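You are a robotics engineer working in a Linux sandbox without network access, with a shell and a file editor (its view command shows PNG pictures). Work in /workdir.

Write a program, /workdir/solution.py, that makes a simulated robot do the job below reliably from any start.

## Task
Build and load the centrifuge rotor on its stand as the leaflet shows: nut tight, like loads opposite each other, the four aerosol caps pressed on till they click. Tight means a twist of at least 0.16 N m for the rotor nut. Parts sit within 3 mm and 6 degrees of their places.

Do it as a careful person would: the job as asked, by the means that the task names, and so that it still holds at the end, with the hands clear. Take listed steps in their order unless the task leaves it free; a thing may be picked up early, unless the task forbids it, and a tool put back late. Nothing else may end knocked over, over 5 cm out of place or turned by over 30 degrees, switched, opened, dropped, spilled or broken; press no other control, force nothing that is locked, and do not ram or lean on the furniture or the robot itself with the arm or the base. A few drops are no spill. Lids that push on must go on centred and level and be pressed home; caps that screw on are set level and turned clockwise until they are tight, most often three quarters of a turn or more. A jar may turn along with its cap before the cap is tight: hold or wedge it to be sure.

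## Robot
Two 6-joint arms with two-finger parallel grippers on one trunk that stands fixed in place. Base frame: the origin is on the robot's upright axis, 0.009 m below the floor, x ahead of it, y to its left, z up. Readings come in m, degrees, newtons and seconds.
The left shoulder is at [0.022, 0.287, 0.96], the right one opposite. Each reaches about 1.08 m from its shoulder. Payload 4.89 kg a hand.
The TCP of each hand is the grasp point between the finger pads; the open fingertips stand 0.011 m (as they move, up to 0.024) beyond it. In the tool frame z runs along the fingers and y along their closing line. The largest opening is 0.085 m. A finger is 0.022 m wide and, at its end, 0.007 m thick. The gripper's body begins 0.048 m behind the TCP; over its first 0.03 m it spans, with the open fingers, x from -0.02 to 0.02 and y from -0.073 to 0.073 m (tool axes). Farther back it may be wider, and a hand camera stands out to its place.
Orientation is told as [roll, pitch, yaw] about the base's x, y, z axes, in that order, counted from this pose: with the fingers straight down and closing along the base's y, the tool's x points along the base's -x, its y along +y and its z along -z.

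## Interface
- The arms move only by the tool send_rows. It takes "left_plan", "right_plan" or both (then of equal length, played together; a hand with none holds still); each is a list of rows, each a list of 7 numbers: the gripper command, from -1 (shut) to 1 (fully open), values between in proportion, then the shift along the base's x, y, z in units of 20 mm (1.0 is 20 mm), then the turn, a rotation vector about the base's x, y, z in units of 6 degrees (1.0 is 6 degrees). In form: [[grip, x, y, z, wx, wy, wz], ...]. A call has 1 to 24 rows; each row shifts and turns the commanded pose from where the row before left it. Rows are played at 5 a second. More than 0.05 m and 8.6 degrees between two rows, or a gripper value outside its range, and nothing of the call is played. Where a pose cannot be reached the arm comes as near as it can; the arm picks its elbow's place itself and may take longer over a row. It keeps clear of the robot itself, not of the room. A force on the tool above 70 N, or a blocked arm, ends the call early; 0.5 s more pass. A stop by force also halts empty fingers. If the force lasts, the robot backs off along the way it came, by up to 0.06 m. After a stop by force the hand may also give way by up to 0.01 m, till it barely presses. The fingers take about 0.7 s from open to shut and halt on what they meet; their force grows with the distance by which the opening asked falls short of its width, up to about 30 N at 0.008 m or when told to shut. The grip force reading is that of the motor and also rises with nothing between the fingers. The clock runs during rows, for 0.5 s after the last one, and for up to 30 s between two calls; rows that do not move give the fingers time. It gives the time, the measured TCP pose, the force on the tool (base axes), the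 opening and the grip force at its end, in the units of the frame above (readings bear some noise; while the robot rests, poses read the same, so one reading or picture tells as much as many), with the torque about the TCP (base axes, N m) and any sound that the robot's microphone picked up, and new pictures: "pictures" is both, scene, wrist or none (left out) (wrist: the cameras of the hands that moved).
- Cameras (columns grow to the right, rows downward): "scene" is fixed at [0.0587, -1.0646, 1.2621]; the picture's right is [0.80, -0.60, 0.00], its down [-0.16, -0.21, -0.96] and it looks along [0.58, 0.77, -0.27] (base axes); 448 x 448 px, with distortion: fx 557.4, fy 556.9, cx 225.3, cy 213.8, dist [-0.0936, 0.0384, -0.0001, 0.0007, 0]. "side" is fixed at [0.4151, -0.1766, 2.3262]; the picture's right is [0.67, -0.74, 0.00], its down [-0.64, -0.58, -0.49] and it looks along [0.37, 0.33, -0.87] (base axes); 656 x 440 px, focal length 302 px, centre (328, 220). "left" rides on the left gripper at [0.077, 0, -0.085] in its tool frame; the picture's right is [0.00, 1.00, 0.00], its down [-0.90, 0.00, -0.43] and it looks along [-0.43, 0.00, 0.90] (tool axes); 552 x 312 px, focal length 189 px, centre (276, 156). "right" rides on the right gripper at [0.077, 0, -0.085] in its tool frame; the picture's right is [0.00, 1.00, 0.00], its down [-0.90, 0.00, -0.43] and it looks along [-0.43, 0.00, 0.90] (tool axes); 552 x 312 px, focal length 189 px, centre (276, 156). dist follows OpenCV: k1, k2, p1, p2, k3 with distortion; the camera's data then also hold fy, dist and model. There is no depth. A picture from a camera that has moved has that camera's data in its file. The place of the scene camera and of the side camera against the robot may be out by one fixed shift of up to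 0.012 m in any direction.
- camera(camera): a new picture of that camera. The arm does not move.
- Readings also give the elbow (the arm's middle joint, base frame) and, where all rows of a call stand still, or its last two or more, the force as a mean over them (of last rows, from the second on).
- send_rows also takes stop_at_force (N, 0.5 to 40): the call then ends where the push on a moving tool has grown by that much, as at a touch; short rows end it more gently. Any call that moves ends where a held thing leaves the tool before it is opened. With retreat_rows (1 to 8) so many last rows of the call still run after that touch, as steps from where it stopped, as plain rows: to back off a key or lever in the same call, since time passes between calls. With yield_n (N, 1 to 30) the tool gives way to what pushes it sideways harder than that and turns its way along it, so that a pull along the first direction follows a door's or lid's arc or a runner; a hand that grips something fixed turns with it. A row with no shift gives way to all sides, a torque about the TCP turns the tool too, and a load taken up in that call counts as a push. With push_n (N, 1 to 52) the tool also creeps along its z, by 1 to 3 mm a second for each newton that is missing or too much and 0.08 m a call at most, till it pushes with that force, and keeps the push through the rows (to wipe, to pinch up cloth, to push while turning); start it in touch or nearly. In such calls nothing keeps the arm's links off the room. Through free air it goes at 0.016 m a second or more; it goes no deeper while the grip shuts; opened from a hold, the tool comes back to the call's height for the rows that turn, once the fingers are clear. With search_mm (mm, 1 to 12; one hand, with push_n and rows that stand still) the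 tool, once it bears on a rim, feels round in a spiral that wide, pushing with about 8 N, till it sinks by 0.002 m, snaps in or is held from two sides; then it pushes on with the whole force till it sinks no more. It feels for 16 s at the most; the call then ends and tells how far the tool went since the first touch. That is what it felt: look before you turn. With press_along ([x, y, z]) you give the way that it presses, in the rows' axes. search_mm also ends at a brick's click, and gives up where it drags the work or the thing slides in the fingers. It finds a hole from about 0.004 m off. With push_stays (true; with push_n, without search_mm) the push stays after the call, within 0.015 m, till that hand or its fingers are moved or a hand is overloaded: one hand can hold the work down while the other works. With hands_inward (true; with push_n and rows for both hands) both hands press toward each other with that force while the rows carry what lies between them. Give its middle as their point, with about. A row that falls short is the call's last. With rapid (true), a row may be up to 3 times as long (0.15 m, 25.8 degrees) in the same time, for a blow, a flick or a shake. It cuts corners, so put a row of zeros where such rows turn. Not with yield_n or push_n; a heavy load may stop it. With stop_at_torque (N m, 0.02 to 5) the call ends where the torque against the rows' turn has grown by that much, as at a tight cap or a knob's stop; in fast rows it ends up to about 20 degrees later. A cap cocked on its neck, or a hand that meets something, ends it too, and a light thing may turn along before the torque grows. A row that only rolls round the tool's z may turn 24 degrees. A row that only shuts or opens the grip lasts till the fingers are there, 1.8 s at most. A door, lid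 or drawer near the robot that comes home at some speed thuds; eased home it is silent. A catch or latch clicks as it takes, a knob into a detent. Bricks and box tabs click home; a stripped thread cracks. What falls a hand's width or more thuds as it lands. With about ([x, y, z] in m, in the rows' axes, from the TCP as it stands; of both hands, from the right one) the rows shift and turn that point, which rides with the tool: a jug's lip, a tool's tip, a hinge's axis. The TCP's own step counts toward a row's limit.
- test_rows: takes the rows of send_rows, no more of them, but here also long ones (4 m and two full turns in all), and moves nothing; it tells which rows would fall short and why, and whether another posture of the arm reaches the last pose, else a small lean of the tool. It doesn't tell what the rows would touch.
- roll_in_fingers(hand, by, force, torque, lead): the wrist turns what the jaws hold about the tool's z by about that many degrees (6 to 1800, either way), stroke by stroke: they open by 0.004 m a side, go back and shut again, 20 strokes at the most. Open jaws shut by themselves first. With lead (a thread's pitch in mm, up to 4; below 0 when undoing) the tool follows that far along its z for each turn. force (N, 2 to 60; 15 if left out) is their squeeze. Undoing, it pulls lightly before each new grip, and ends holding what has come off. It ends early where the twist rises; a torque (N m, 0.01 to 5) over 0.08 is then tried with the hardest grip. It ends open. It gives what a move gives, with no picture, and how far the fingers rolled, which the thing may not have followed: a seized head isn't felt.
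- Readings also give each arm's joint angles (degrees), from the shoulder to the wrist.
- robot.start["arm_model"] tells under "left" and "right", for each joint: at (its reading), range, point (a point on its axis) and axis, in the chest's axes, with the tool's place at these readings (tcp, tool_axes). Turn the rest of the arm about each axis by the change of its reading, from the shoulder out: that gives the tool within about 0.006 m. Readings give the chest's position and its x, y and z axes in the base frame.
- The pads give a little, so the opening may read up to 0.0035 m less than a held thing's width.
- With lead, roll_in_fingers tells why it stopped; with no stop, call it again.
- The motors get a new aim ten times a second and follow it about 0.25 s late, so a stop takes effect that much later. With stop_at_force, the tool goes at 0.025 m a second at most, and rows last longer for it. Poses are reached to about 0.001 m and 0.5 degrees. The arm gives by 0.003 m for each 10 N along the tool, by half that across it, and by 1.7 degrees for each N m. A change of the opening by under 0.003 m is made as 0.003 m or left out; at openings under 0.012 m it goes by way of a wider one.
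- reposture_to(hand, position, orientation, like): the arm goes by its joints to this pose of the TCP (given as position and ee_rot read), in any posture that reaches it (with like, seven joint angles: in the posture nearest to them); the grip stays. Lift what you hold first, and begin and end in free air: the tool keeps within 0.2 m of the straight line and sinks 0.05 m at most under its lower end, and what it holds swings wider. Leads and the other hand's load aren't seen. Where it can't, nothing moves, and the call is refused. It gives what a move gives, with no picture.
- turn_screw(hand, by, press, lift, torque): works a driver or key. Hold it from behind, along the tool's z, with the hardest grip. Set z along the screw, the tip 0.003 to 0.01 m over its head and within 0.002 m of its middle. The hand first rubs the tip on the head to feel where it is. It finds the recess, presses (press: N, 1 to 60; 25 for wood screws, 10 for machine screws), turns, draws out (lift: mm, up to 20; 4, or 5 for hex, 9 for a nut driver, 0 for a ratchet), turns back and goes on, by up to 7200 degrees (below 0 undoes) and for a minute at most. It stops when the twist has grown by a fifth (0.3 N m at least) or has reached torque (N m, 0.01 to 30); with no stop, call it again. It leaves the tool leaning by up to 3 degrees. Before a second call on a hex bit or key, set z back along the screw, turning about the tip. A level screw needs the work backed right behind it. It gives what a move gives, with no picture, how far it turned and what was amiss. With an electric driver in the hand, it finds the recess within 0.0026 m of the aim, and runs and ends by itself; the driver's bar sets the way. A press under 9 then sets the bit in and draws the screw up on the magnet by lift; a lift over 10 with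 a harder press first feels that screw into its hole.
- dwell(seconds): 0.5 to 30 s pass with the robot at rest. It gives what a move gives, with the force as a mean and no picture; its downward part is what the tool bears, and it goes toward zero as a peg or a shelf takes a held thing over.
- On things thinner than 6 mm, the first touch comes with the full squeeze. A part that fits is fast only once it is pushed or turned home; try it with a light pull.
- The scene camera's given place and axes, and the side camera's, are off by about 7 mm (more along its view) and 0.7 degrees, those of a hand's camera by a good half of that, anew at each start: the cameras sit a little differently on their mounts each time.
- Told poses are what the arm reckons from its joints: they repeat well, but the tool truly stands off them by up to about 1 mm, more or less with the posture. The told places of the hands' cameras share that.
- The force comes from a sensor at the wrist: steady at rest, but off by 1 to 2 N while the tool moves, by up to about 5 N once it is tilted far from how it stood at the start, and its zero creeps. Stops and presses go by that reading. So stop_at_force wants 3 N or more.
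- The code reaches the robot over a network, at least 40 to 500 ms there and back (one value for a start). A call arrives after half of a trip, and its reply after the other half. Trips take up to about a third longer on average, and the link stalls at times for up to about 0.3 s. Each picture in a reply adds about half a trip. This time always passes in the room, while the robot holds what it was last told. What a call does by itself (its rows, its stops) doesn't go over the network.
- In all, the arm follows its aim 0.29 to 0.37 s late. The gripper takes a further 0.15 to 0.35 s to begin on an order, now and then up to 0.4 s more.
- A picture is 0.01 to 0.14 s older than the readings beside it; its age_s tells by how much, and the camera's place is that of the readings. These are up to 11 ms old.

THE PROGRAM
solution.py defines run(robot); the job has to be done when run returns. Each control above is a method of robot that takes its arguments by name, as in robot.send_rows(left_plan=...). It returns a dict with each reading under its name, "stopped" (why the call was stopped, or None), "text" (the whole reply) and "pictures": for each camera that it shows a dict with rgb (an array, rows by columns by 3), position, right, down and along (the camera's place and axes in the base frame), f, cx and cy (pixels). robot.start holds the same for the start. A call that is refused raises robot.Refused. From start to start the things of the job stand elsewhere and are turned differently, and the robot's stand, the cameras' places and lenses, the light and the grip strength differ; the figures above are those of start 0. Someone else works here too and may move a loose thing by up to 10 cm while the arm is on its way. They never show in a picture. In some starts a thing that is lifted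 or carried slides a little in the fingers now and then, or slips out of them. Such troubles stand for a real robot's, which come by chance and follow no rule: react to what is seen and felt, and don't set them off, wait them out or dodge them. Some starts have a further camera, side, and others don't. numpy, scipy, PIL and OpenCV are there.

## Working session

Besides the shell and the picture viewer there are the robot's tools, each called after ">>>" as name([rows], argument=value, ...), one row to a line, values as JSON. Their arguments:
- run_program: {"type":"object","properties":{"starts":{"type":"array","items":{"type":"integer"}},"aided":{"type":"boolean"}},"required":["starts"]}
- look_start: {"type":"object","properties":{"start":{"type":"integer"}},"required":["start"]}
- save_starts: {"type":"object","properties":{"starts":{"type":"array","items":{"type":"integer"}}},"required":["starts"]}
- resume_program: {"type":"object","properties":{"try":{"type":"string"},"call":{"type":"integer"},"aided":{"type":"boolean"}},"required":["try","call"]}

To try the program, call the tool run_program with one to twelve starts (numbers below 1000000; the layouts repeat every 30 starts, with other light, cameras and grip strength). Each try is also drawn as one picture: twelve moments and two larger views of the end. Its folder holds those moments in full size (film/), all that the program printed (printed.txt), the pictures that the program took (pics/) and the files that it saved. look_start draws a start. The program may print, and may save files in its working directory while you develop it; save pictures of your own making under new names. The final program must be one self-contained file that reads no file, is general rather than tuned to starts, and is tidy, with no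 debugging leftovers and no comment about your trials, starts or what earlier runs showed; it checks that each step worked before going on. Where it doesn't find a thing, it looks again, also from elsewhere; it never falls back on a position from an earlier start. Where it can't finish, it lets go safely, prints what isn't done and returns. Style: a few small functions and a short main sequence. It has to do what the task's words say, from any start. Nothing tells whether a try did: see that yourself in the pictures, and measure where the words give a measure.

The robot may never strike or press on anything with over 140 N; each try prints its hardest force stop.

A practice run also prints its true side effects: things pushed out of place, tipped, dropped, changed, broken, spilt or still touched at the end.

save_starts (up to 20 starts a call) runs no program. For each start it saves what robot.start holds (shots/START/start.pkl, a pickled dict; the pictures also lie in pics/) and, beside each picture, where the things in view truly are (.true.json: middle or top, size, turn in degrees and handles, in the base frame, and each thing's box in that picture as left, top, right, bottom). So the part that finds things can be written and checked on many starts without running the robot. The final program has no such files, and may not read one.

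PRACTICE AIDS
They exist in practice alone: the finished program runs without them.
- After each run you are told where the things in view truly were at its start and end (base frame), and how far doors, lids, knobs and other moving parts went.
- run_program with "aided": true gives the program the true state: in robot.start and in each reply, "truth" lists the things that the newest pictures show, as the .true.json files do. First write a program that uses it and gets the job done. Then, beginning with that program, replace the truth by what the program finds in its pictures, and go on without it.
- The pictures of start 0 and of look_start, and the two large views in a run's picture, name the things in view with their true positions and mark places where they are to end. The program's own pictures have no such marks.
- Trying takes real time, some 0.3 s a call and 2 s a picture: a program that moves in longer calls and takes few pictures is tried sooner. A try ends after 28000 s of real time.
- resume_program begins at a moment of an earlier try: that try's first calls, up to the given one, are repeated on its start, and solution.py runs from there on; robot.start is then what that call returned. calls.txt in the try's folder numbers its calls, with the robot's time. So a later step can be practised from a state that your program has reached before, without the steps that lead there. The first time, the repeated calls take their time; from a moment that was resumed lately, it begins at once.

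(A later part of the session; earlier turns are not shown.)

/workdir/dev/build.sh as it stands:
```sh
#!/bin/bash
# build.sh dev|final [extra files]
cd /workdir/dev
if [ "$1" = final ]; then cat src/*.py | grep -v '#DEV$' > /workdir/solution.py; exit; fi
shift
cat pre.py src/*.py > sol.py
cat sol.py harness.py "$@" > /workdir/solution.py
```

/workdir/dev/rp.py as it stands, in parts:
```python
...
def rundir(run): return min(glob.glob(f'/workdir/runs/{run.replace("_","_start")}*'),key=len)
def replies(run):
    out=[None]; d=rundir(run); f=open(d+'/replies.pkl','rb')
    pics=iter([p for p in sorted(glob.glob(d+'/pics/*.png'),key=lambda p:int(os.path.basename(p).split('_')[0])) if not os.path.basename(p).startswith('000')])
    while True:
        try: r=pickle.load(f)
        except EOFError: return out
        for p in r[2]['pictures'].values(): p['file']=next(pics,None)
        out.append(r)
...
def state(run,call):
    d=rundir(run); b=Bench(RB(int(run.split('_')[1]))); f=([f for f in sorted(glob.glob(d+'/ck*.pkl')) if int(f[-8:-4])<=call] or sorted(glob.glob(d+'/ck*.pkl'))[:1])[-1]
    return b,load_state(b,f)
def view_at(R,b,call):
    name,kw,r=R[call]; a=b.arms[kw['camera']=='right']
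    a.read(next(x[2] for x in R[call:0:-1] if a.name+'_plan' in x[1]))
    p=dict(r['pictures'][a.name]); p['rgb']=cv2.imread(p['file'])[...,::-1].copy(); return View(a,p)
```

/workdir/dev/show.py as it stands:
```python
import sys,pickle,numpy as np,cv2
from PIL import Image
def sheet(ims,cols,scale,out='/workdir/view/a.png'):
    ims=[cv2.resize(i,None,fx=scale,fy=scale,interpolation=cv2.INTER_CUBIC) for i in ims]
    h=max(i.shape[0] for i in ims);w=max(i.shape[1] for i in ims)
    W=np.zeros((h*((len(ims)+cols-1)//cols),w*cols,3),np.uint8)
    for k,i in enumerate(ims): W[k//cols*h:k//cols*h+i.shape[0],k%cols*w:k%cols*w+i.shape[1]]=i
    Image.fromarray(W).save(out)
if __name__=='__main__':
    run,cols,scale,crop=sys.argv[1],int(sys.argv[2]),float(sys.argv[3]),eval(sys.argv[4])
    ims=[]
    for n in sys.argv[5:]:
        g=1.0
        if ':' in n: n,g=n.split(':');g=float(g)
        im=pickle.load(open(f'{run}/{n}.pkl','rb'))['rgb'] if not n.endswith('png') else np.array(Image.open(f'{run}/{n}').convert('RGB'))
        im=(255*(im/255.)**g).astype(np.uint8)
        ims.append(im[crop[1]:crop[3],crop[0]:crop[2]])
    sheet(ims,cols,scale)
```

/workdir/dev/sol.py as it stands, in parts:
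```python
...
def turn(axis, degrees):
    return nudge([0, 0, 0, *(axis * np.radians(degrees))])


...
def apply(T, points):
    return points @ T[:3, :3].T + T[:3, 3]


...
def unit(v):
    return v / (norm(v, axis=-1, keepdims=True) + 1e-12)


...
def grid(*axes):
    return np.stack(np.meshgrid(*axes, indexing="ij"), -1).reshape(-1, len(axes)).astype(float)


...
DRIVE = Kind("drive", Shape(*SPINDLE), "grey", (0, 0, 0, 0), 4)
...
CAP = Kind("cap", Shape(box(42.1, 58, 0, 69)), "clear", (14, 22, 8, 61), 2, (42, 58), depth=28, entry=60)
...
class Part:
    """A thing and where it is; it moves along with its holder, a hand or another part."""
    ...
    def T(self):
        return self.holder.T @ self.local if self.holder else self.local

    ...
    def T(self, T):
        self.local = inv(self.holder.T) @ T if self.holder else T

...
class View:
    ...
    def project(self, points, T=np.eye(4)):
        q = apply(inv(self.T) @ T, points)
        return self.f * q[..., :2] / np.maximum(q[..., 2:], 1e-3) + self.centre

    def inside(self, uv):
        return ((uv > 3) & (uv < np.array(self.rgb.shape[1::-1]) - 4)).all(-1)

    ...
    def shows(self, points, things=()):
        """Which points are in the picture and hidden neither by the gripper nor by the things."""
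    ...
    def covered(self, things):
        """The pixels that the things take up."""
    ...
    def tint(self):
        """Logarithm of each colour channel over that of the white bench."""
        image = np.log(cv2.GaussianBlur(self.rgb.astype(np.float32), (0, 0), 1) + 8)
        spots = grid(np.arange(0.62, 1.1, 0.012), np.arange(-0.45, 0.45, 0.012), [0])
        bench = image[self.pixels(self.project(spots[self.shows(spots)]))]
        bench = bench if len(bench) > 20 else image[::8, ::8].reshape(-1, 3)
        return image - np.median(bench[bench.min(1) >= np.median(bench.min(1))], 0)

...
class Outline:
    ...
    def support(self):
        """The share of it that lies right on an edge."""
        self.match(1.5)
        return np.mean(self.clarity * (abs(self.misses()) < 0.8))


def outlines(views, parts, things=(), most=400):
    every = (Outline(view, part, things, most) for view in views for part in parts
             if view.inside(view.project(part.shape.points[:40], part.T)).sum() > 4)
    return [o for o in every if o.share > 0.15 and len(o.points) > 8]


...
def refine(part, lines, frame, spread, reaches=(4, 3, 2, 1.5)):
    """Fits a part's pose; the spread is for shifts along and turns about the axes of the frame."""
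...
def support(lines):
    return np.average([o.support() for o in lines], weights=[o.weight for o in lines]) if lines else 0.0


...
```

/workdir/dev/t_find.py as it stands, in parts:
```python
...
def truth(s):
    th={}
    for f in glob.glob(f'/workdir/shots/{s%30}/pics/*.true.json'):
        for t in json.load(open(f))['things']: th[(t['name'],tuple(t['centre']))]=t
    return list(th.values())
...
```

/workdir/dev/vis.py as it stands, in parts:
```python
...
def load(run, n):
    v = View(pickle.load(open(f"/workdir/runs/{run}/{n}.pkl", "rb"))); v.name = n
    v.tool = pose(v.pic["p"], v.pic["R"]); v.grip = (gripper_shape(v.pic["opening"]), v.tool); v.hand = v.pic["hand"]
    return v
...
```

```bash
cd /workdir/dev; ls; cat rp.py z.py v.py l.sh; ls ../runs | tail -20; ls ../runs/*011*30* | head -8; grep -h "mouth" ../runs/*011*/log.txt | awk '$1+0<200' | head -50
```

```text
base.py
bench1.pkl
bench24.pkl
bench3.pkl
bench6.pkl
bench8.pkl
bench9.pkl
build.sh
cal1.py
calR.npy
ed.py
ex1.py
ex2.py
ex3.py
ex4.py
ex5.py
g1.py
g2.py
g3.py
geo.py
harness.py
l.sh
lv.py
o1
o2
pre.py
rp.py
s.py
show.py
sol.py
src
src_v1
st.py
summ.py
t10.py
t11.py
t2.py
t3.py
t4.py
t5.py
t6.py
t7.py
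t8.py
t9.py
t_dry.py
t_find.py
t_plan.py
v.py
vis.py
z.py
from t_find import *
import os
def rundir(run): return min(glob.glob(f'/workdir/runs/{run.replace("_","_start")}*'),key=len)
def replies(run):
    out=[None]; d=rundir(run); f=open(d+'/replies.pkl','rb')
    pics=iter([p for p in sorted(glob.glob(d+'/pics/*.png'),key=lambda p:int(os.path.basename(p).split('_')[0])) if not os.path.basename(p).startswith('000')])
    while True:
        try: r=pickle.load(f)
        except EOFError: return out
        for p in r[2]['pictures'].values(): p['file']=next(pics,None)
        out.append(r)
class RB:
    def __init__(s,k): s.start=pickle.load(open(f'/workdir/shots/{k%30}/start.pkl','rb'))
def state(run,call):
    d=rundir(run); b=Bench(RB(int(run.split('_')[1]))); f=([f for f in sorted(glob.glob(d+'/ck*.pkl')) if int(f[-8:-4])<=call] or sorted(glob.glob(d+'/ck*.pkl'))[:1])[-1]
    return b,load_state(b,f)
def view_at(R,b,call):
    name,kw,r=R[call]; a=b.arms[kw['camera']=='right']
    a.read(next(x[2] for x in R[call:0:-1] if a.name+'_plan' in x[1]))
    p=dict(r['pictures'][a.name]); p['rgb']=cv2.imread(p['file'])[...,::-1].copy(); return View(a,p)
# zoomed raw crops around the green outline of snaps: z.py cols size run:snap ...
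import sys,re,glob,cv2,numpy as np,os
from show import sheet
from rp import rundir, replies
cols,size=int(sys.argv[1]),int(sys.argv[2]); ims=[]
for a in sys.argv[3:]:
    if ':' in a: run,a=a.split(':'); d=rundir(run); R=replies(run); log=open(d+'/log.txt').read()
    over=a.endswith('o'); a=a.rstrip('o')
    im=cv2.imread(f'{d}/snap{int(a):03d}.jpg')[-624:].astype(int)
    ys,xs=np.nonzero((im[...,1]-np.maximum(im[...,0],im[...,2]))>50)
    call=int(re.findall(r'#(\d+) ',log[:log.index(f' [{a}] ')])[-1])+1
    raw=cv2.imread(list(R[call][2]['pictures'].values())[0]['file'])
    cx,cy=(xs.min()+xs.max())/4,(ys.min()+ys.max())/4; h=max(np.ptp(xs),np.ptp(ys))/4+10; k=size/(2*h)
    if over: raw=im.astype(np.uint8); cx*=2; cy*=2; k/=2
    o=cv2.warpAffine(raw,np.array([[k,0,size/2-k*cx],[0,k,size/2-k*cy]]),(size,size),flags=cv2.INTER_CUBIC)
    cv2.putText(o,f'{run[4:]}:{a}',(3,16),0,.55,(0,0,255),2); ims.append(o[...,::-1])
sheet(ims,cols,1)
import sys,numpy as np,cv2,glob
from show import sheet
# v.py cols scale crop run:snap ...
cols,scale,crop=int(sys.argv[1]),float(sys.argv[2]),eval(sys.argv[3]); ims=[]
for a in sys.argv[4:]:
    if ':' in a: run,a=a.split(':'); d=glob.glob(f'/workdir/runs/{run.replace("_","_start")}*'); d=min(d,key=len)
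    if a.isdigit(): im=cv2.imread(f'{d}/snap{int(a):03d}.jpg')[...,::-1]; parts=[im[i:i+624] for i in range(0,len(im),624)]
    else: parts=[cv2.resize(cv2.imread(sorted(glob.glob(f'{d}/{a}'))[0])[...,::-1],None,fx=2,fy=2,interpolation=cv2.INTER_CUBIC)]
    ims+=[p[crop[1]:crop[3],crop[0]:crop[2]] if crop else p for p in parts]
sheet(ims,cols,scale)
#!/bin/bash
# l.sh run from_time to_time [grep] [width]
awk -v a=$2 -v b=$3 '{t=$1+0} t>=a && t<=b' /workdir/runs/${1/_/_start}/log.txt | cut -d' ' -f1,3- | grep -E "${4:-.}" | sed -E "s/ +/ /g; s/, /,/g; s/'press_along': \[0,0,-1\]//; s/'stop_at_force'/saf/; s/\((left|right) hand\)//; s/ M \[[^]]*\]//; s/'push_n': ([0-9]+\.?[0-9]?)[0-9]*/push \1/; s/np.float64//g" | cut -c1-${5:-150}
006_start0
007_start0
008_start1
008_start24
008_start3
008_start6
008_start8
008_start9
009_start0
009_start1
010_start0
010_start1
011_start30
011_start31
011_start32
011_start33
011_start34
011_start36
011_start38
011_start39
calls.txt
ck0034.pkl
ck0048.pkl
ck0113.pkl
ck0127.pkl
ck0142.pkl
ck0158.pkl
ck0173.pkl
58s cpu7 mouth [182.5 317.3]
58s cpu7 mouth [132.4 260.9]
58s cpu7 mouth [161.1 289.4]
58s cpu7 mouth [162.4 318. ]
45s cpu7 mouth [212.3 261.5]
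45s cpu7 mouth [129.5 205.2]
45s cpu7 mouth [238.9 181.4]
45s cpu7 mouth [285.1 145.7]
49s cpu7 mouth [286.5 132.8]
49s cpu7 mouth [109.8 325.5]
49s cpu7 mouth [154.8 188. ]
49s cpu7 mouth [195.6 223.5]
51s cpu6 mouth [275.7 183.9]
51s cpu6 mouth [262.4 199.8]
51s cpu6 mouth [253.4 197.7]
51s cpu6 mouth [100.9 245.9]
49s cpu6 mouth [129.7 336.9]
49s cpu6 mouth [127.2 308.7]
49s cpu6 mouth [290.2 197.1]
49s cpu6 mouth [207.1 260.5]
55s cpu6 mouth [206.  147.6]
55s cpu6 mouth [ 33.2 207.9]
55s cpu6 mouth [197.  258.4]
55s cpu6 mouth [189.5 259.4]
49s cpu7 mouth [208.3 281.5]
49s cpu7 mouth [251.9 216.8]
49s cpu7 mouth [298.8 197.1]
49s cpu7 mouth [117.5 318.5]
44s cpu6 mouth [247.9 206.5]
44s cpu6 mouth [150.4 291. ]
44s cpu6 mouth [ 91.2 303.4]
44s cpu6 mouth [159.5 173.1]
```

View /workdir/start0/pics/000_scene.png

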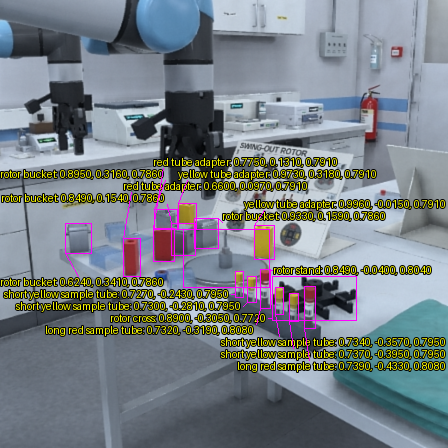

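```bash
cd /workdir/dev; ./build.sh dev; cat t_find.py | head -20; cat show.py; cat > m1.py <<'E'
from rp import *
from show import sheet
import sys
rows=[]
for run in ['011_30','011_31','011_32','011_33','011_34','011_36','011_38','011_39']:
    R=replies(run); b,seats=state(run,0)
    first=int(sorted(glob.glob(rundir(run)+'/ck*.pkl'))[0][-8:-4])
    views=[(c,view_at(R,b,c)) for c in range(1,first+1) if R[c][0]=='camera']
    for ci,cap in enumerate([t for t in b.things if t.kind is CAP]):
        for c,v in views:
            pts=apply(cap.T,cap.shape.points); uv=v.project(pts)
            if v.shows(pts,[t for t in b.things if t is not cap]).mean()<0.5: continue
            lo=np.maximum(uv.min(0).astype(int)-8,0); hi=np.minimum(uv.max(0).astype(int)+9,[552,312])
            rows.append(dict(run=run,ci=ci,call=c,capT=cap.T,camT=v.T,f=v.f,centre=v.centre-lo,rgb=v.rgb[lo[1]:hi[1],lo[0]:hi[0]].copy(),tint=v.tint[lo[1]:hi[1],lo[0]:hi[0]].copy(),
              free=(v.unblocked&~v.covered([t for t in b.things if t is not cap]))[lo[1]:hi[1],lo[0]:hi[0]].copy()))
    print(run,[ (t.middle*1000).round().tolist() for t in b.things if t.kind is CAP])
pickle.dump(rows,open('caps.pkl','wb')); print(len(rows))
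E
python m1.py
```

```text
from sol import *
import sol, sys, json, glob
from show import sheet
class FakeArm:
    def __init__(s): s.mount=np.eye(4); s.origin=np.array([0,0,0.74])
def truth(s):
    th={}
    for f in glob.glob(f'/workdir/shots/{s%30}/pics/*.true.json'):
        for t in json.load(open(f))['things']: th[(t['name'],tuple(t['centre']))]=t
    return list(th.values())
def draw(v,parts,scale=2,things=None):
    im=cv2.resize(v.rgb,None,fx=scale,fy=scale,interpolation=cv2.INTER_CUBIC)
    for o in outlines([v],parts,parts if things is None else things,most=1000):
        for p in (o.trace()[0]+.5)*scale-.5: cv2.circle(im,(int(p[0]*16),int(p[1]*16)),9,(0,255,0),-1,cv2.LINE_AA,4)
    return im
def loadviews(s):
    arms=[FakeArm(),FakeArm()]; views=[]
    for a,h in zip(arms,'lr'):
        for k in range(7):
            pic=pickle.load(open(f'/workdir/runs/008_start{s}/{h}{k}.pkl','rb'))
import sys,pickle,numpy as np,cv2
from PIL import Image
def sheet(ims,cols,scale,out='/workdir/view/a.png'):
    ims=[cv2.resize(i,None,fx=scale,fy=scale,interpolation=cv2.INTER_CUBIC) for i in ims]
    h=max(i.shape[0] for i in ims);w=max(i.shape[1] for i in ims)
    W=np.zeros((h*((len(ims)+cols-1)//cols),w*cols,3),np.uint8)
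    for k,i in enumerate(ims): W[k//cols*h:k//cols*h+i.shape[0],k%cols*w:k%cols*w+i.shape[1]]=i
    Image.fromarray(W).save(out)
if __name__=='__main__':
    run,cols,scale,crop=sys.argv[1],int(sys.argv[2]),float(sys.argv[3]),eval(sys.argv[4])
    ims=[]
    for n in sys.argv[5:]:
        g=1.0
        if ':' in n: n,g=n.split(':');g=float(g)
        im=pickle.load(open(f'{run}/{n}.pkl','rb'))['rgb'] if not n.endswith('png') else np.array(Image.open(f'{run}/{n}').convert('RGB'))
        im=(255*(im/255.)**g).astype(np.uint8)
        ims.append(im[crop[1]:crop[3],crop[0]:crop[2]])
    sheet(ims,cols,scale)
011_30 [[695.0, -73.0, 21.0], [758.0, 374.0, 21.0], [750.0, 232.0, 21.0], [632.0, 187.0, 21.0]]
011_31 [[795.0, 128.0, 34.0], [755.0, 365.0, 21.0], [780.0, 225.0, 21.0], [709.0, 2.0, 21.0]]
011_32 [[696.0, -48.0, 21.0], [989.0, 244.0, 21.0], [749.0, 313.0, 21.0], [771.0, 418.0, 34.0]]
011_33 [[717.0, 155.0, 21.0], [980.0, 445.0, 21.0], [658.0, 378.0, 21.0], [734.0, 589.0, 21.0]]
011_34 [[983.0, 100.0, 21.0], [662.0, 340.0, 21.0], [747.0, 176.0, 21.0], [742.0, 260.0, 34.0]]
011_36 [[849.0, 257.0, 21.0], [804.0, 368.0, 21.0], [767.0, 212.0, 34.0], [681.0, 226.0, 21.0]]
011_38 [[775.0, 252.0, 34.0], [694.0, 355.0, 21.0], [747.0, 150.0, 21.0], [674.0, 259.0, 21.0]]
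011_39 [[706.0, 282.0, 21.0], [694.0, 398.0, 21.0], [756.0, 518.0, 21.0], [945.0, 548.0, 21.0]]
239
```

```bash
cd /workdir/dev; cat > m2.py <<'E'
from t_find import *
rows=pickle.load(open('caps.pkl','rb'))
def proj(r,p):
    q=apply(inv(r['camT'])@r['capT'],p); return r['f']*q[...,:2]/q[...,2:]+r['centre']
def tile(r,size=150,label=''):
    im=r['rgb']; uv=proj(r,CAP.shape.points); c=(uv.min(0)+uv.max(0))/2; k=size/(np.ptp(uv,axis=0).max()+10)
    o=cv2.warpAffine(im,np.array([[k,0,size/2-k*c[0]],[0,k,size/2-k*c[1]]]),(size,size),flags=cv2.INTER_CUBIC)
    m=(proj(r,np.zeros(3))-c)*k+size/2
    cv2.circle(o,(int(m[0]),int(m[1])),2,(255,0,0),-1)
    cv2.putText(o,label or f"{r['run'][4:]}.{r['ci']}.{r['call']}",(2,12),0,.4,(255,0,0),1); return o
if __name__=='__main__':
    ims=[]
    for key in sys.argv[1:]:
        run,ci=key.split('.')
        rs=[r for r in rows if r['run'][4:]==run and r['ci']==int(ci)]
        rs=sorted(rs,key=lambda r:norm(r['camT'][:3,3]-r['capT'][:3,3]))[:8]
        ims+=[tile(r) for r in rs]+[np.zeros((150,150,3),np.uint8)]*(8-len(rs))
    sheet(ims,8,1)
E
python m2.py 30.0 32.2 32.3 39.3 31.0 38.0
```

```text
(no output)
```

View /workdir/view/a.png

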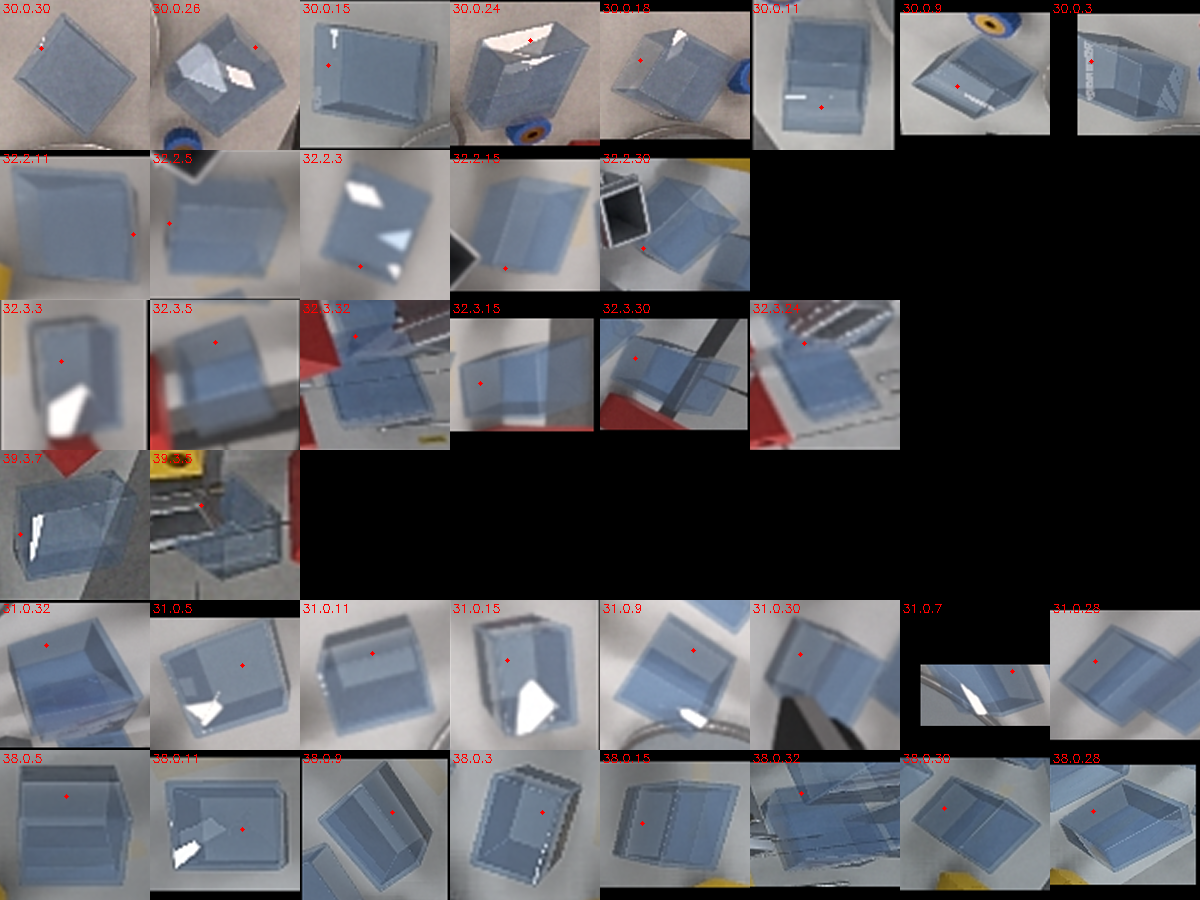

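```bash
cd /workdir/dev; cat > m3.py <<'E'
from m2 import *
import matplotlib
E
python -c "import matplotlib" ; cat > m3.py <<'E'
from m2 import *
H=np.array([0.021,0.029,0.0345])
def classes(r):
    h,w=r['free'].shape; vu=grid(np.arange(h),np.arange(w))
    cam=inv(r['capT'])@r['camT']; eye=cam[:3,3]-H*Z
    d=unit(np.c_[(vu[:,::-1]-r['centre'])/r['f'],np.ones(len(vu))]@cam[:3,:3].T)
    t0,t1=(-H*np.sign(d)-eye)/d,(H*np.sign(d)-eye)/d
    hit=t0.max(1)<t1.min(1)
    code=np.where(hit,1+t0.argmax(1)*3+t1.argmin(1),0).reshape(h,w)
    return code,d.reshape(h,w,3)
out=[]
for r in rows:
    code,d=classes(r); t=r['tint']; br=t[...,2]-t[...,0]
    def reg(cs):
        m=cv2.erode(np.isin(code,cs).astype(np.uint8),np.ones((3,3)))>0
        return m&r['free']&(t[...,1]<0)
    body,near,far=reg([1,2,4,5]),reg([7,8]),reg([3,6])
    dz=d[code>0][:,2].mean()
    for nm,m in (('near',near),('far',far)):
        if m.sum()>10:
            dzz=d[m][:,2].mean()
            mouth=(dzz>0)==(nm=='near')
            out.append((r['run'][4:],r['ci'],r['call'],nm,mouth,abs(dzz),m.sum(),np.median(br[m]),np.median(br[body]) if body.sum()>10 else np.nan,np.median(t[m][:,0]),np.median(t[body][:,0]) if body.sum()>10 else np.nan,abs(r['capT'][2,2])>.9))
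W=np.full((800,1200,3),255,np.uint8)
for o in out:
    for k,val in enumerate((o[7]/o[8],o[9]/o[10])):
        if np.isnan(val): continue
        p=(int((o[3]=='far')*600+o[5]*580),int(k*400+400-val/1.6*400))
        cv2.circle(W,p,int(1+np.sqrt(o[6])/6),(255,0,0) if o[4] else (0,0,255),1 if o[11] else -1)
for y in (150,550): cv2.line(W,(0,y),(1200,y),(0,0,0))
cv2.line(W,(600,0),(600,800),(0,0,0))
sheet([W],1,0.8)
E
python m3.py
```

```text
Traceback (most recent call last):
  File "<string>", line 1, in <module>
    import matplotlib
ModuleNotFoundError: No module named 'matplotlib'
```

View /workdir/view/a.png

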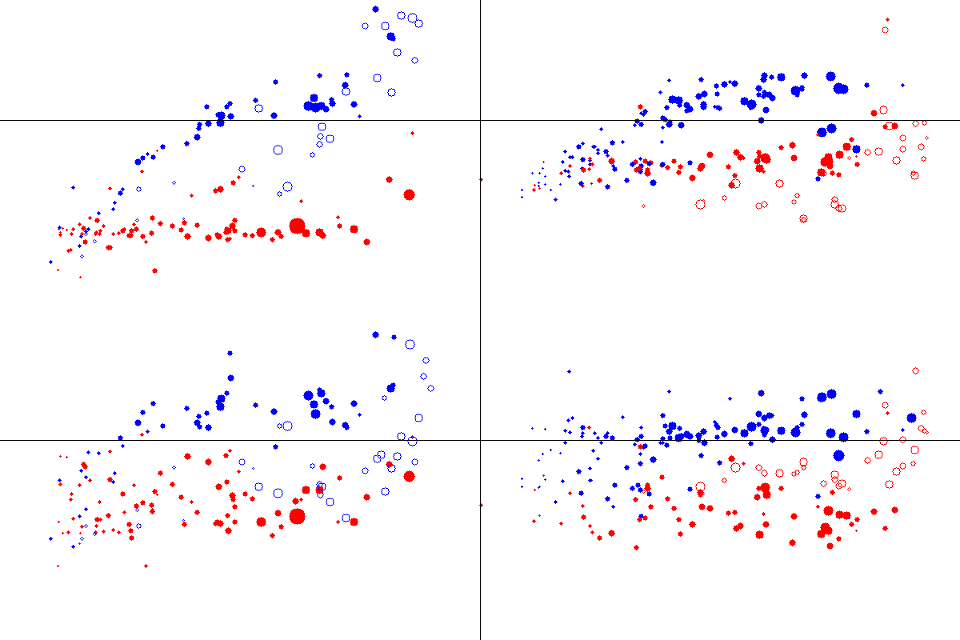

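```bash
cd /workdir/dev; ./l.sh 011_38 0 2000 'TROUBLE|again|plan.*adapter|pick.*adapter|close|match .* adapter' 130 | sed -n '/TROUBLE/,$p' | head -50
```

```text
508s !! TROUBLE the part slipped out of the fingers
516s match yellow adapter 0.34 [940.9 67.1 41.5]
516s match yellow adapter 0.75 [967.9 66.7 14.4]
516s [47] again []
516s plan yellow adapter 15.4 left (45,120,-24) [926.5 69.1 14.3] [659.3 -44.1 14.3] False
530s [48] pick yellow adapter [ 0.1 -0.6 0. ] [ -0. -0. -315.6] 0.686
535s [49] close [-0.8 0.3 0. ] [ 0. -0. -462.6] 0.677
549s plan yellow adapter 6.24 right (45,60,0) [659.4 -43.9 14.3] [ 891. -159.2 25.7] True
560s [51] pick yellow adapter [-0.1 0.2 0. ] [ -0. -0. 121.7] 0.687
564s [52] close [-0.4 -0.2 0. ] [ -0. 0. 424.8] 0.649
584s plan red adapter 3.94 right (45,20,0) [737.1 44.3 0. ] [968.8 -93.5 25.7] True
588s [57] pick red adapter [-0.7 -0.1 0. ] [ 0. 0. -174.7] 0.96
591s [58] close [-0.4 0.4 0. ] [ 0. 0. -319.] 0.919
608s plan red adapter 4.48 left (29,30,0) [1017.3 171.4 0. ] [825.3 -81.4 25.7] True
619s [63] pick red adapter [ 0.4 -0. 0. ] [ 0. 0. 29.9] 0.95
623s [64] close [ 0.4 -0.2 0. ] [ 0. 0. -135.4] 0.865
628s !! TROUBLE the part slipped out of the fingers
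638s match red adapter 0.16 [825.9 189.5 41.5]
638s match red adapter 0.88 [808.7 201.2 14.4]
638s match red adapter 0.38 [811. 187.7 22.4]
638s match red adapter 0.19 [825.1 190.5 41.5]
638s match red adapter 0.24 [827.4 180.4 41.5]
638s match red adapter 0.75 [810.1 199.7 14.4]
638s match red adapter 0.38 [811. 187.7 22.4]
638s match red adapter 0.12 [822.6 143.4 41.5]
638s match red adapter 0.88 [808.7 201.2 14.4]
638s match red adapter 0.27 [805.5 197.8 22.4]
638s match red adapter 0.12 [780.7 195.4 41.5]
638s match red adapter 0.26 [809.4 225.8 14.4]
638s match red adapter 0.37 [810.3 175.4 14.4]
638s match red adapter 0.16 [825.9 189.5 41.5]
638s match red adapter 0.88 [808.7 201.2 14.4]
638s match red adapter 0.38 [811. 187.7 22.4]
638s match red adapter 0.19 [825.1 190.5 41.5]
638s match red adapter 0.24 [827.4 180.4 41.5]
638s match red adapter 0.75 [810.1 199.7 14.4]
638s match red adapter 0.38 [811. 187.7 22.4]
638s match red adapter 0.12 [822.6 143.4 41.5]
638s match red adapter 0.88 [808.7 201.2 14.4]
638s match red adapter 0.27 [805.5 197.8 22.4]
638s match red adapter 0.12 [780.7 195.4 41.5]
638s match red adapter 0.26 [809.4 225.8 14.4]
638s match red adapter 0.37 [810.3 175.4 14.4]
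638s [65] again ['red adapter']
655s match red adapter 0.21 [790.2 206. 41.5]
655s match red adapter 0.72 [809.8 199.1 14.4]
655s match red adapter 0.27 [803.4 193.1 22.4]
655s match red adapter 0.16 [795. 188.9 41.5]
655s match red adapter 0.23 [789.3 201.6 41.5]
655s match red adapter 0.75 [809.8 199.1 14.4]
```

```bash
cd /workdir/dev; ./l.sh 011_38 655 2000 'TROUBLE|again|plan.*adapter|pick.*adapter|doubt' 130 | head -12; cat > z2.py <<'E'
# zoomed raw crops around a 3D point for camera calls: z2.py run x y z half cols calls...
from rp import *
run=sys.argv[1]; p=np.array(sys.argv[2:5],float)/1000; half=float(sys.argv[5])/1000; cols=int(sys.argv[6])
R=replies(run); ims=[]
t0,t1=map(float,sys.argv[7:9]); size=int(sys.argv[9]) if len(sys.argv)>9 else 200
b,seats=state(run,0); t=0
for c in range(1,len(R)):
    t=R[c][2].get('time',t)
    if R[c][0]=='camera' and t0<=t<=t1:
        v=view_at(R,b,c); uv=v.project(p)
        if not v.inside(uv): continue
        k=size/2/(half*189/norm(v.T[:3,3]-p))
        o=cv2.warpAffine(v.rgb,np.array([[k,0,size/2-k*uv[0]],[0,k,size/2-k*uv[1]]]),(size,size),flags=cv2.INTER_CUBIC)
        cv2.putText(o,f'{c} {t:.0f}s',(3,14),0,.5,(255,0,0),1); ims.append(o)
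sheet(ims,cols,1,*sys.argv[10:])
E
python z2.py 011_38 926 69 14 80 6 508 536 200 /workdir/view/b.png;  python z2.py 011_38 809 201 14 80 6 628 656 200; python -c "
import cv2,numpy as np
a=cv2.imread('/workdir/view/a.png');b=cv2.imread('/workdir/view/b.png');cv2.imwrite('/workdir/view/a.png',np.vstack([b,a]))"
```

```text
678s plan red adapter 14.6 left (45,-100,24) [846.4 161.8 14.3] [715.8 -40.9 14.3] False
690s [66] pick red adapter [-0.5 0.6 0. ] [ 0. 0. 89.2] 0.529
690s [67] doubt cap 0.42 [775.3 252.3 34.5] [765.4 265.5 34.5]
690s !! TROUBLE a part is no longer where it was
699s [68] again []
699s plan red adapter 14.6 left (45,-100,24) [845.9 162.4 14.3] [715.8 -40.9 14.3] False
702s [69] pick red adapter [0.1 0.1 0. ] [-0. -0. -5.9] 0.531
720s plan red adapter 6.11 right (45,60,0) [718.2 -43.3 14.3] [825.3 -81.4 25.7] True
731s [72] pick red adapter [-0.9 -1.3 0. ] [-0. 0. 23.3] 0.685
1021s !! TROUBLE the red tube doesn't go in
1045s [119] again []
1151s !! TROUBLE the red tube doesn't go in
```

View /workdir/view/a.png

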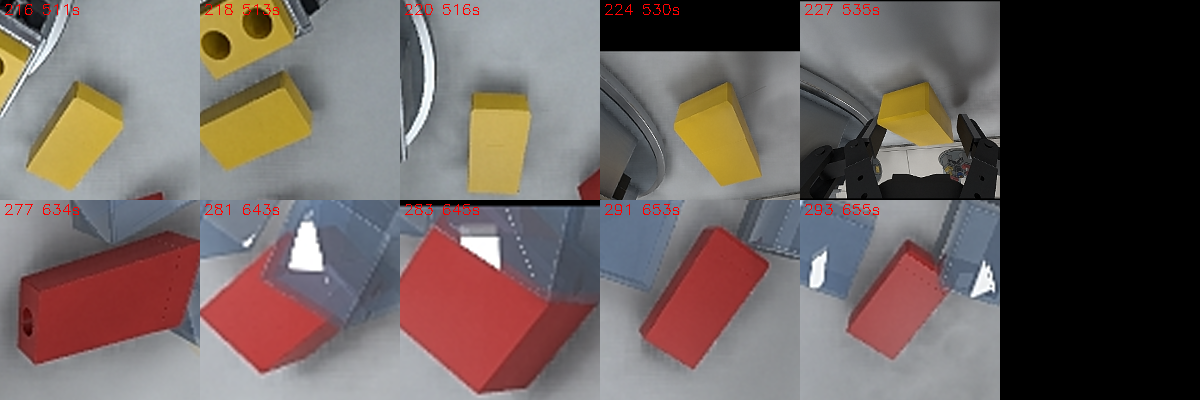

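```bash
cd /workdir/dev; cat > d1.py <<'E'
from rp import *
for run in ['011_30','011_31','011_32','011_33','011_34','011_36','011_38','011_39']:
    R=replies(run); b,seats=state(run,0)
    first=int(sorted(glob.glob(rundir(run)+'/ck*.pkl'))[0][-8:-4])
    views=[view_at(R,b,c) for c in range(1,first+1) if R[c][0]=='camera'][-2:]
    tr=[t for t in truth(int(run[4:])) if 'stand' in t['name']][0]
    stand=b.stand; yaw=lambda T: np.degrees(np.arctan2(T[1,0],T[0,0]))
    wrap=lambda a:(a+45)%90-45
    ty=tr.get('turn',tr.get('turn_deg'))
    if ty is None: print(tr); break
    drives = [Part(DRIVE, stand.T @ turn(Z, y)) for y in range(0, 90, 3)]
    for drive in drives:
        refine(drive, outlines(views, [drive]), drive.T, (3e-4, 3e-4, 3e-4, 0, 0, 0.1), (2, 1.5, 1.5))
    s=np.array([support(outlines(views,[d])) for d in drives]); ys=np.array([yaw(d.T) for d in drives])
    est=[np.degrees(np.angle((np.exp((s-s.max())/w)*np.exp(4j*np.radians(ys))).sum()))/4 for w in (0.01,0.03,0.06)]
    print(run,'true',ty%90,'old %.1f'%wrap(yaw(stand.T)-ty),'new',wrap(np.array(est)-ty).round(1),'smax %.2f'%s.max())
E
python d1.py; for s in 30 31 33 34 36 38 39; do echo == $s; ./l.sh 011_$s 0 400 'lowered|eased|target|seated|plan' 130 | sed -n '/plan cross/,/seated/p' | cut -d' ' -f2- | tr '\n' ';' | cut -c1-520; echo; ./l.sh 011_$s 0 500 'target cross' | head -2 | cut -d' ' -f5- | tr '\n' ';'; echo; done
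```

```text
{'name': 'rotor stand', 'centre': [0.849, -0.04, 0.804], 'size': [0.216, 0.216, 0.11], 'yaw': -86.0, 'tilt': 0, 'foot_top_z': [0.749, 0.859], 'box': [170, 187, 248, 255]}
== 30
plan cross 3.36 right (35,10,0) [ 890.5 -304.3 0. ] [849.6 -39.1 50. ] True;[5] target stand [-0.3 -0.3 0. ] [0.0,0.0,0.0] 0.727;lowered [ 0.7 -0.1 -0.2] [0.1,0.1,0.0];[6] target stand [0. 0.3 0. ] [0.0,0.0,-0.0] 0.744;[7] seated cross 0.739;

[ 0.2 -0. 0. ] [0.0,0.0,-0.1] 0.696;[-0.3 0.4 0. ] [0.0,0.0,-0.0] 0.748;
== 31
plan cross 3.51 right (35,10,0) [ 912.2 -340.1 0. ] [889.5 -26.2 50. ] True;[5] target stand [-0.5 -0.9 0. ] [0.0,0.0,0.0] 0.637;lowered [ 0.3 0. 14.4] [0.1,0.0,-0.1];eased [-0.1 0.3 5.6] [-0.2,0.3,-11.3];[7] target stand [-0. -0.2 0. ] [0.0,0.0,0.0] 0.601;lowered [ 0.8 -0.3 42.1] [-0.1,-0.2,0.1];eased [-0.7 0.2 16.3] [-0.1,-0.2,0.1];[9] target stand [-0.2 0.1 0. ] [0.0,0.0,0.0] 0.615;lowered [-0.3 -0.9 41.6] [-0.1,0.2,-0.4];eased [-1.8 -0.9 18. ] [0.3,0.7,0.1];[11] target stand [ 0.2 -0.2 0. ] [0.0,0.0,0.0] 0.583;


== 33
plan cross 4.12 left (35,30,0) [943.3 -44.2 0. ] [882.9 208.1 50. ] True;[5] target stand [-0.4 -0. 0. ] [0.0,0.0,-0.0] 0.816;lowered [ 0.5 -0.1 0.2] [0.0,0.3,0.0];[6] target stand [-0. 0.3 0. ] [0.0,0.0,0.0] 0.743;[7] seated cross 0.699;

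[-0.2 -0.2 0. ] [0.0,0.0,-0.1] 0.721;[0.4 0.1 0. ] [0.0,0.0,-0.0] 0.766;
== 34
plan cross 3.46 right (35,10,0) [ 886.6 -359.3 0. ] [910.5 -73. 50. ] True;plan cross 3.46 right (35,10,0) [ 927.6 -298.6 0. ] [910.5 -73. 50. ] True;[8] target stand [-0.3 -0.5 0. ] [0.0,0.0,-0.0] 0.715;lowered [ 0.8 0.2 -0.1] [0.0,-0.0,-0.1];[9] target stand [0.3 0.3 0. ] [0.0,0.0,-0.0] 0.701;[10] seated cross 0.619;

[0.3 0.1 0. ] [0.0,0.0,-0.1] 0.662;[ 0.1 -0.2 0. ] [0.0,0.0,-0.0] 0.71;
== 36
plan cross 4.18 right (35,30,0) [ 963.1 -239.6 0. ] [956.3 29.5 50. ] True;[5] target stand [-0.1 -0.2 0. ] [0.0,0.0,0.0] 0.761;lowered [ 0.4 0.3 12.9] [-0.0,0.1,0.2];eased [-0.5 0.4 -0.1] [0.0,-0.1,-4.4];[6] target stand [-0.2 -0.1 0. ] [0.0,0.0,0.0] 0.334;[7] seated cross 0.191;

[ 0. -0.2 0. ] [0.0,0.0,-2.3] 0.639;[-0.3 0.3 0. ] [0.0,0.0,-0.2] 0.771;
== 38
plan cross 3.4 right (35,10,0) [ 860.9 -319.8 0. ] [896.1 -86.8 50. ] True;[5] target stand [ 0.1 -0.1 0. ] [0.0,0.0,-0.0] 0.746;lowered [0.3 0.3 0.1] [-0.1,0.1,0.1];[6] target stand [0.1 0.3 0. ] [0.0,0.0,-0.0] 0.738;[7] seated cross 0.741;

[-0.2 -0.1 0. ] [0.0,0.0,0.1] 0.704;[-0.5 0.5 0. ] [0.0,0.0,-0.1] 0.738;
== 39
plan cross 4.81 right (35,40,0) [ 978.9 -167.3 0. ] [923.6 130.8 50. ] True;[5] target stand [ 0.3 -0.3 0. ] [0.0,0.0,0.0] 0.78;lowered [-0.2 -0. 12.2] [-0.2,0.4,-0.2];eased [-1.3 -0.1 7.1] [0.1,-0.2,-11.8];[7] target stand [-0. -0.2 0. ] [0.0,0.0,0.0] 0.391;lowered [ 0.7 0.3 41.5] [0.1,-0.2,-0.1];eased [-0.8 0.1 16. ] [0.2,0.0,-0.1];[9] target stand [-0.1 -0. 0. ] [0.0,0.0,0.0] 0.344;lowered [-0.5 -0.6 41.8] [-0.3,0.3,-0.1];eased [-2.3 -1.6 17.1] [-0.1,0.0,-0.2];[11] target stand [0.2 0.2 0. ] [0.0,0.0,0.0] 0.326;

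[0.1 0.3 0. ] [0.0,0.0,-0.2] 0.28;
```

```bash
cd /workdir/dev; sed -i "s/ty=tr.get('turn',tr.get('turn_deg'))/ty=tr['yaw']/" d1.py; python d1.py; ./l.sh 011_31 0 400 . 150 | sed -n '/plan cross/,/eased/p' | sed -n '/target/,/eased/p' | head -14; grep -A0 -h "" ../runs/011_start36/log.txt | sed -n '/plan cross/,/eased/p' | sed -n '/target/,/eased/p' | cut -d' ' -f1,3- | sed -E 's/ +/ /g' | cut -c1-260 | head
```

```text
011_30 true 4.0 old -0.7 new [0.9 0.4 0.1] smax 0.69
011_31 true 1.0 old -0.5 new [-0.   0.2  0.7] smax 0.55
011_32 true 3.0 old 0.3 new [1.9 1.9 2. ] smax 0.69
011_33 true 6.0 old 2.2 new [1.1 0.9 0.9] smax 0.76
011_34 true 89.0 old 1.2 new [0.3 0.  0. ] smax 0.67
011_36 true 2.0 old -1.1 new [-0.6 -0.7 -0.7] smax 0.71
011_38 true 82.0 old 2.7 new [1.4 1.1 1.2] smax 0.75
011_39 true 73.0 old -3.0 new [-0.5 -0.1  0. ] smax 0.73
73s [5] target stand [-0.5 -0.9 0. ] [0.0,0.0,0.0] 0.637
78s #45 r16 {saf: 4} [886.4 -27.8 858.9] [0.2,-10.4,15.4] F [-0.3,0.4,-5.4] o 0.0348 34 STOP row 10 : touch
78s lowered [ 0.3 0. 14.4] [0.1,0.0,-0.1]
80s #46 r10 {push 1.4,} [886.6 -27.8 854.5] [0.3,-10.2,19.6] F [2.1,2.7,-3.0] o 0.0348 34 
83s #47 r10 {push 1.4,} [886.5 -26.8 851.8] [-0.2,-10.3,11.9] F [2.1,-2.4,-2.7] o 0.0348 33.9 
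86s #48 r10 {push 1.4,} [886. -28.2 850.6] [0.2,-10.2,26.6] F [1.0,-2.6,-3.1] o 0.0356 33.8 
88s #49 r10 {push 1.4,} [886.1 -26.7 850.1] [-0.1,-10.1,4.2] F [0.1,-0.5,-0.8] o 0.0356 34 
88s eased [-0.1 0.3 5.6] [-0.2,0.3,-11.3]
167s [18] target stand [0.1 0.2 0. ] [0.0,0.0,0.0] 0.617
171s #92 r16 {saf: 4} [887.9 -27.3 882.5] [0.0,-9.8,15.8] F [-0.5,0.1,-5.3] o 0.0356 34 STOP row 9 : touch
171s lowered [ 0.9 0. 38. ] [-0.0,-0.3,0.2]
179s #93 r3 {push 1.0,,'search_mm': 4} [887.4 -27.2 857.7] [-0.2,-9.2,15.3] F [-0.6,0.3,-4.8] o 0.0356 33.8 STOP row 3 : it sank and bears again,or is
179s eased [-0. -0.2 13.2] [-0.4,0.2,-0.4]
254s [30] target stand [-0. 0. 0.] [0.0,0.0,0.0] 0.627
84s [5] target stand [-0.1 -0.2 0. ] [0.0, 0.0, 0.0] 0.761
90s #45 r16 {'stop_at_force': 4} [952. 26.1 851.2] [-0.1, -30.1, 31.1] F [1.6, 1.2, -7.4] M [-0.04, 0.0, -0.07] o 0.036 38.4 STOP row 11 (right hand): touch
90s lowered [ 0.4 0.3 12.9] [-0.0, 0.1, 0.2]
93s #46 r10 {'push_n': 1.0, 'press_along': [0, 0, -1]} [951.9 26.2 841.6] [-0.2, -30.0, 35.3] F [0.1, 0.6, -2.4] M [-0.01, 0.02, -0.32] o 0.036 38.9 
96s #47 r10 {'push_n': 1.0, 'press_along': [0, 0, -1]} [950.7 26.6 838.1] [-0.2, -30.3, 26.6] F [4.4, 0.6, -4.1] M [-0.08, 0.04, 0.2] o 0.036 39 
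96s eased [-0.5 0.4 -0.1] [0.0, -0.1, -4.4]
```

```bash
cd /workdir/dev; ./l.sh 011_30 600 2000 'TROUBLE|again|plan|pick|close|doubt|down|lowered|hold|mouth|checkp' 150 | sed -n '/checkpoint.*cap/,$p' | sed -n '/TROUBLE/,$p' | head -60
```

```text
859s !! TROUBLE the cap lies the other way round
874s [106] again []
874s plan cap 5.2 left (58,40,0) [625.6 220.4 21.1] [840.8 32.9 81.1] True
878s [107] pick cap [0.8 0.5 0. ] [ -0. -0. -10.] 0.666
882s [108] close [1. 0.6 0. ] [ -0. -0. -80.2] 0.48
895s hold 0.692 [ 1.1 0.5 -0.1] [0.0,0.3,-0.0] 0.613 [-10.1 0.1 4. ] [-0.0,-8.4,0.0] 
899s lowered [-0. -0.1 52.6] [-0.1,-0.1,0.2]
899s !! TROUBLE the cap's closed end is down
901s hold 0.819 [-0.4 -0.5 -0.2] [0.1,0.3,-0.1] 0.695 [ 2.4 -0.5 -4.9] [0.1,-8.7,-0.1] 
901s plan aside cap 12.6 left (59,0,0) [842.9 35.3 254. ] [694.9 102.3 21.1] False
908s hold 0.832 [ 0.1 0.4 -0.1] [-0.1,-0.1,-0.1] 0.675 [ 2.2 0.1 -3.8] [-0.1,-7.8,-0.1] 
908s [111] down
912s lowered [-0.6 0.5 0.4] [-0.1,0.2,0.3]
927s [112] again []
927s plan cap 5.31 left (58,-50,0) [694.6 103.2 21.1] [843.8 32.9 81.1] True
932s [113] pick cap [1.4 0.3 0. ] [-0. -0. 15.5] 0.744
937s [114] close [2.8 2.2 0. ] [ -0. 0. -423.7] 0.111
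937s !! TROUBLE the part is no longer between the fingers
950s mouth [214.2 218.4]
950s [115] again []
950s plan cap 5.22 left (58,40,0) [635.6 68.5 21.1] [843.8 32.9 81.1] True
956s [116] pick cap [-0.5 -0.9 0. ] [ 0. -0. 442.8] 0.741
956s mouth [294.6 134.6]
956s !! TROUBLE the cap lies the other way round
970s [117] again []
970s plan cap 5.31 left (58,-50,0) [694.6 102.7 21.1] [843.8 32.9 81.1] True
975s [118] pick cap [1.6 1.2 0. ] [ -0. 0. -443.7] 0.498
980s [119] close [2.3 2.3 0. ] [ -0. 0. -383.4] 0.0633
980s !! TROUBLE the part is no longer between the fingers
994s mouth [212.6 217.6]
994s [120] again []
994s plan cap 5.22 left (58,40,0) [635.6 68.5 21.1] [843.8 32.9 81.1] True
999s [121] pick cap [-0.5 -0.9 0. ] [ -0. 0. 372.2] 0.664
999s mouth [295.4 184.8]
999s !! TROUBLE the cap lies the other way round
```

```bash
cd /workdir/dev; ./l.sh 011_32 600 2000 'TROUBLE|again|plan|pick|close|doubt|down|lowered|hold|held|mouth|checkp' 150 | grep -B8 -A12 SLID | tail -22; python v.py 2 0.55 "()" 011_30:113 114 108 119
```

```text
820s == checkpoint call 381 cap
820s plan cap 4.23 left (58,30,0) [771.4 418.3 0. ] [950.9 38.6 81. ] True
831s [102] pick cap [-0. 0.7 0. ] [0. 0. 2.7] 0.609
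831s mouth [174.8 263.6]
836s [103] close [0.1 1.5 0. ] [0. 0. 2.7] 0.595
845s hold 0.544 [-0.3 0.5 -0.3] [0.1,0.1,-0.1] 0.417 [-11.2 -0.1 17.3] [-0.1,23.9,0.1] 
845s [104] held
851s lowered [ 0.3 -0.3 4.7] [0.1,-0.1,0.2]
872s hold 0.289 [ 0.2 -0.5 -0.1] [0.0,0.5,0.0] 0.428 [-7.1 0.6 14.6] [0.0,24.0,0.0] SLID
872s [106] held
875s lowered [ 0. 0.7 65.2] [0.1,-0.0,-0.1]
875s !! TROUBLE the cap's closed end is down
877s hold 0.346 [-0.1 -0.2 -0.1] [0.0,0.4,-0.0] 0.361 [-10.2 0.1 4.5] [0.1,-8.7,-0.1] 
877s plan aside cap 12.1 left (59,0,0) [948.1 39.1 236.5] [727.3 204.9 21.1] False
885s hold 0.452 [0.1 0.4 0. ] [-0.0,-0.1,0.0] 0.404 [-3.7 -0.3 8.8] [-0.0,6.2,0.0] 
885s [108] down
888s lowered [-0.2 0. 6.1] [-0.1,0.1,0.1]
888s !! TROUBLE something is in the way on the bench
890s hold 0.479 [-0.2 0.1 -0.1] [0.0,0.2,-0.0] 0.468 [-1.1 0.1 -3.6] [0.1,5.9,-0.0] 
890s plan aside cap 12.1 left (59,0,0) [727. 205. 112.3] [712.3 114.9 21.1] False
892s hold 0.464 [-0. -0.3 -0. ] [0.0,0.2,0.0] 0.464 [ 0.1 -0.3 -0.2] [0.0,-0.1,0.0] 
```

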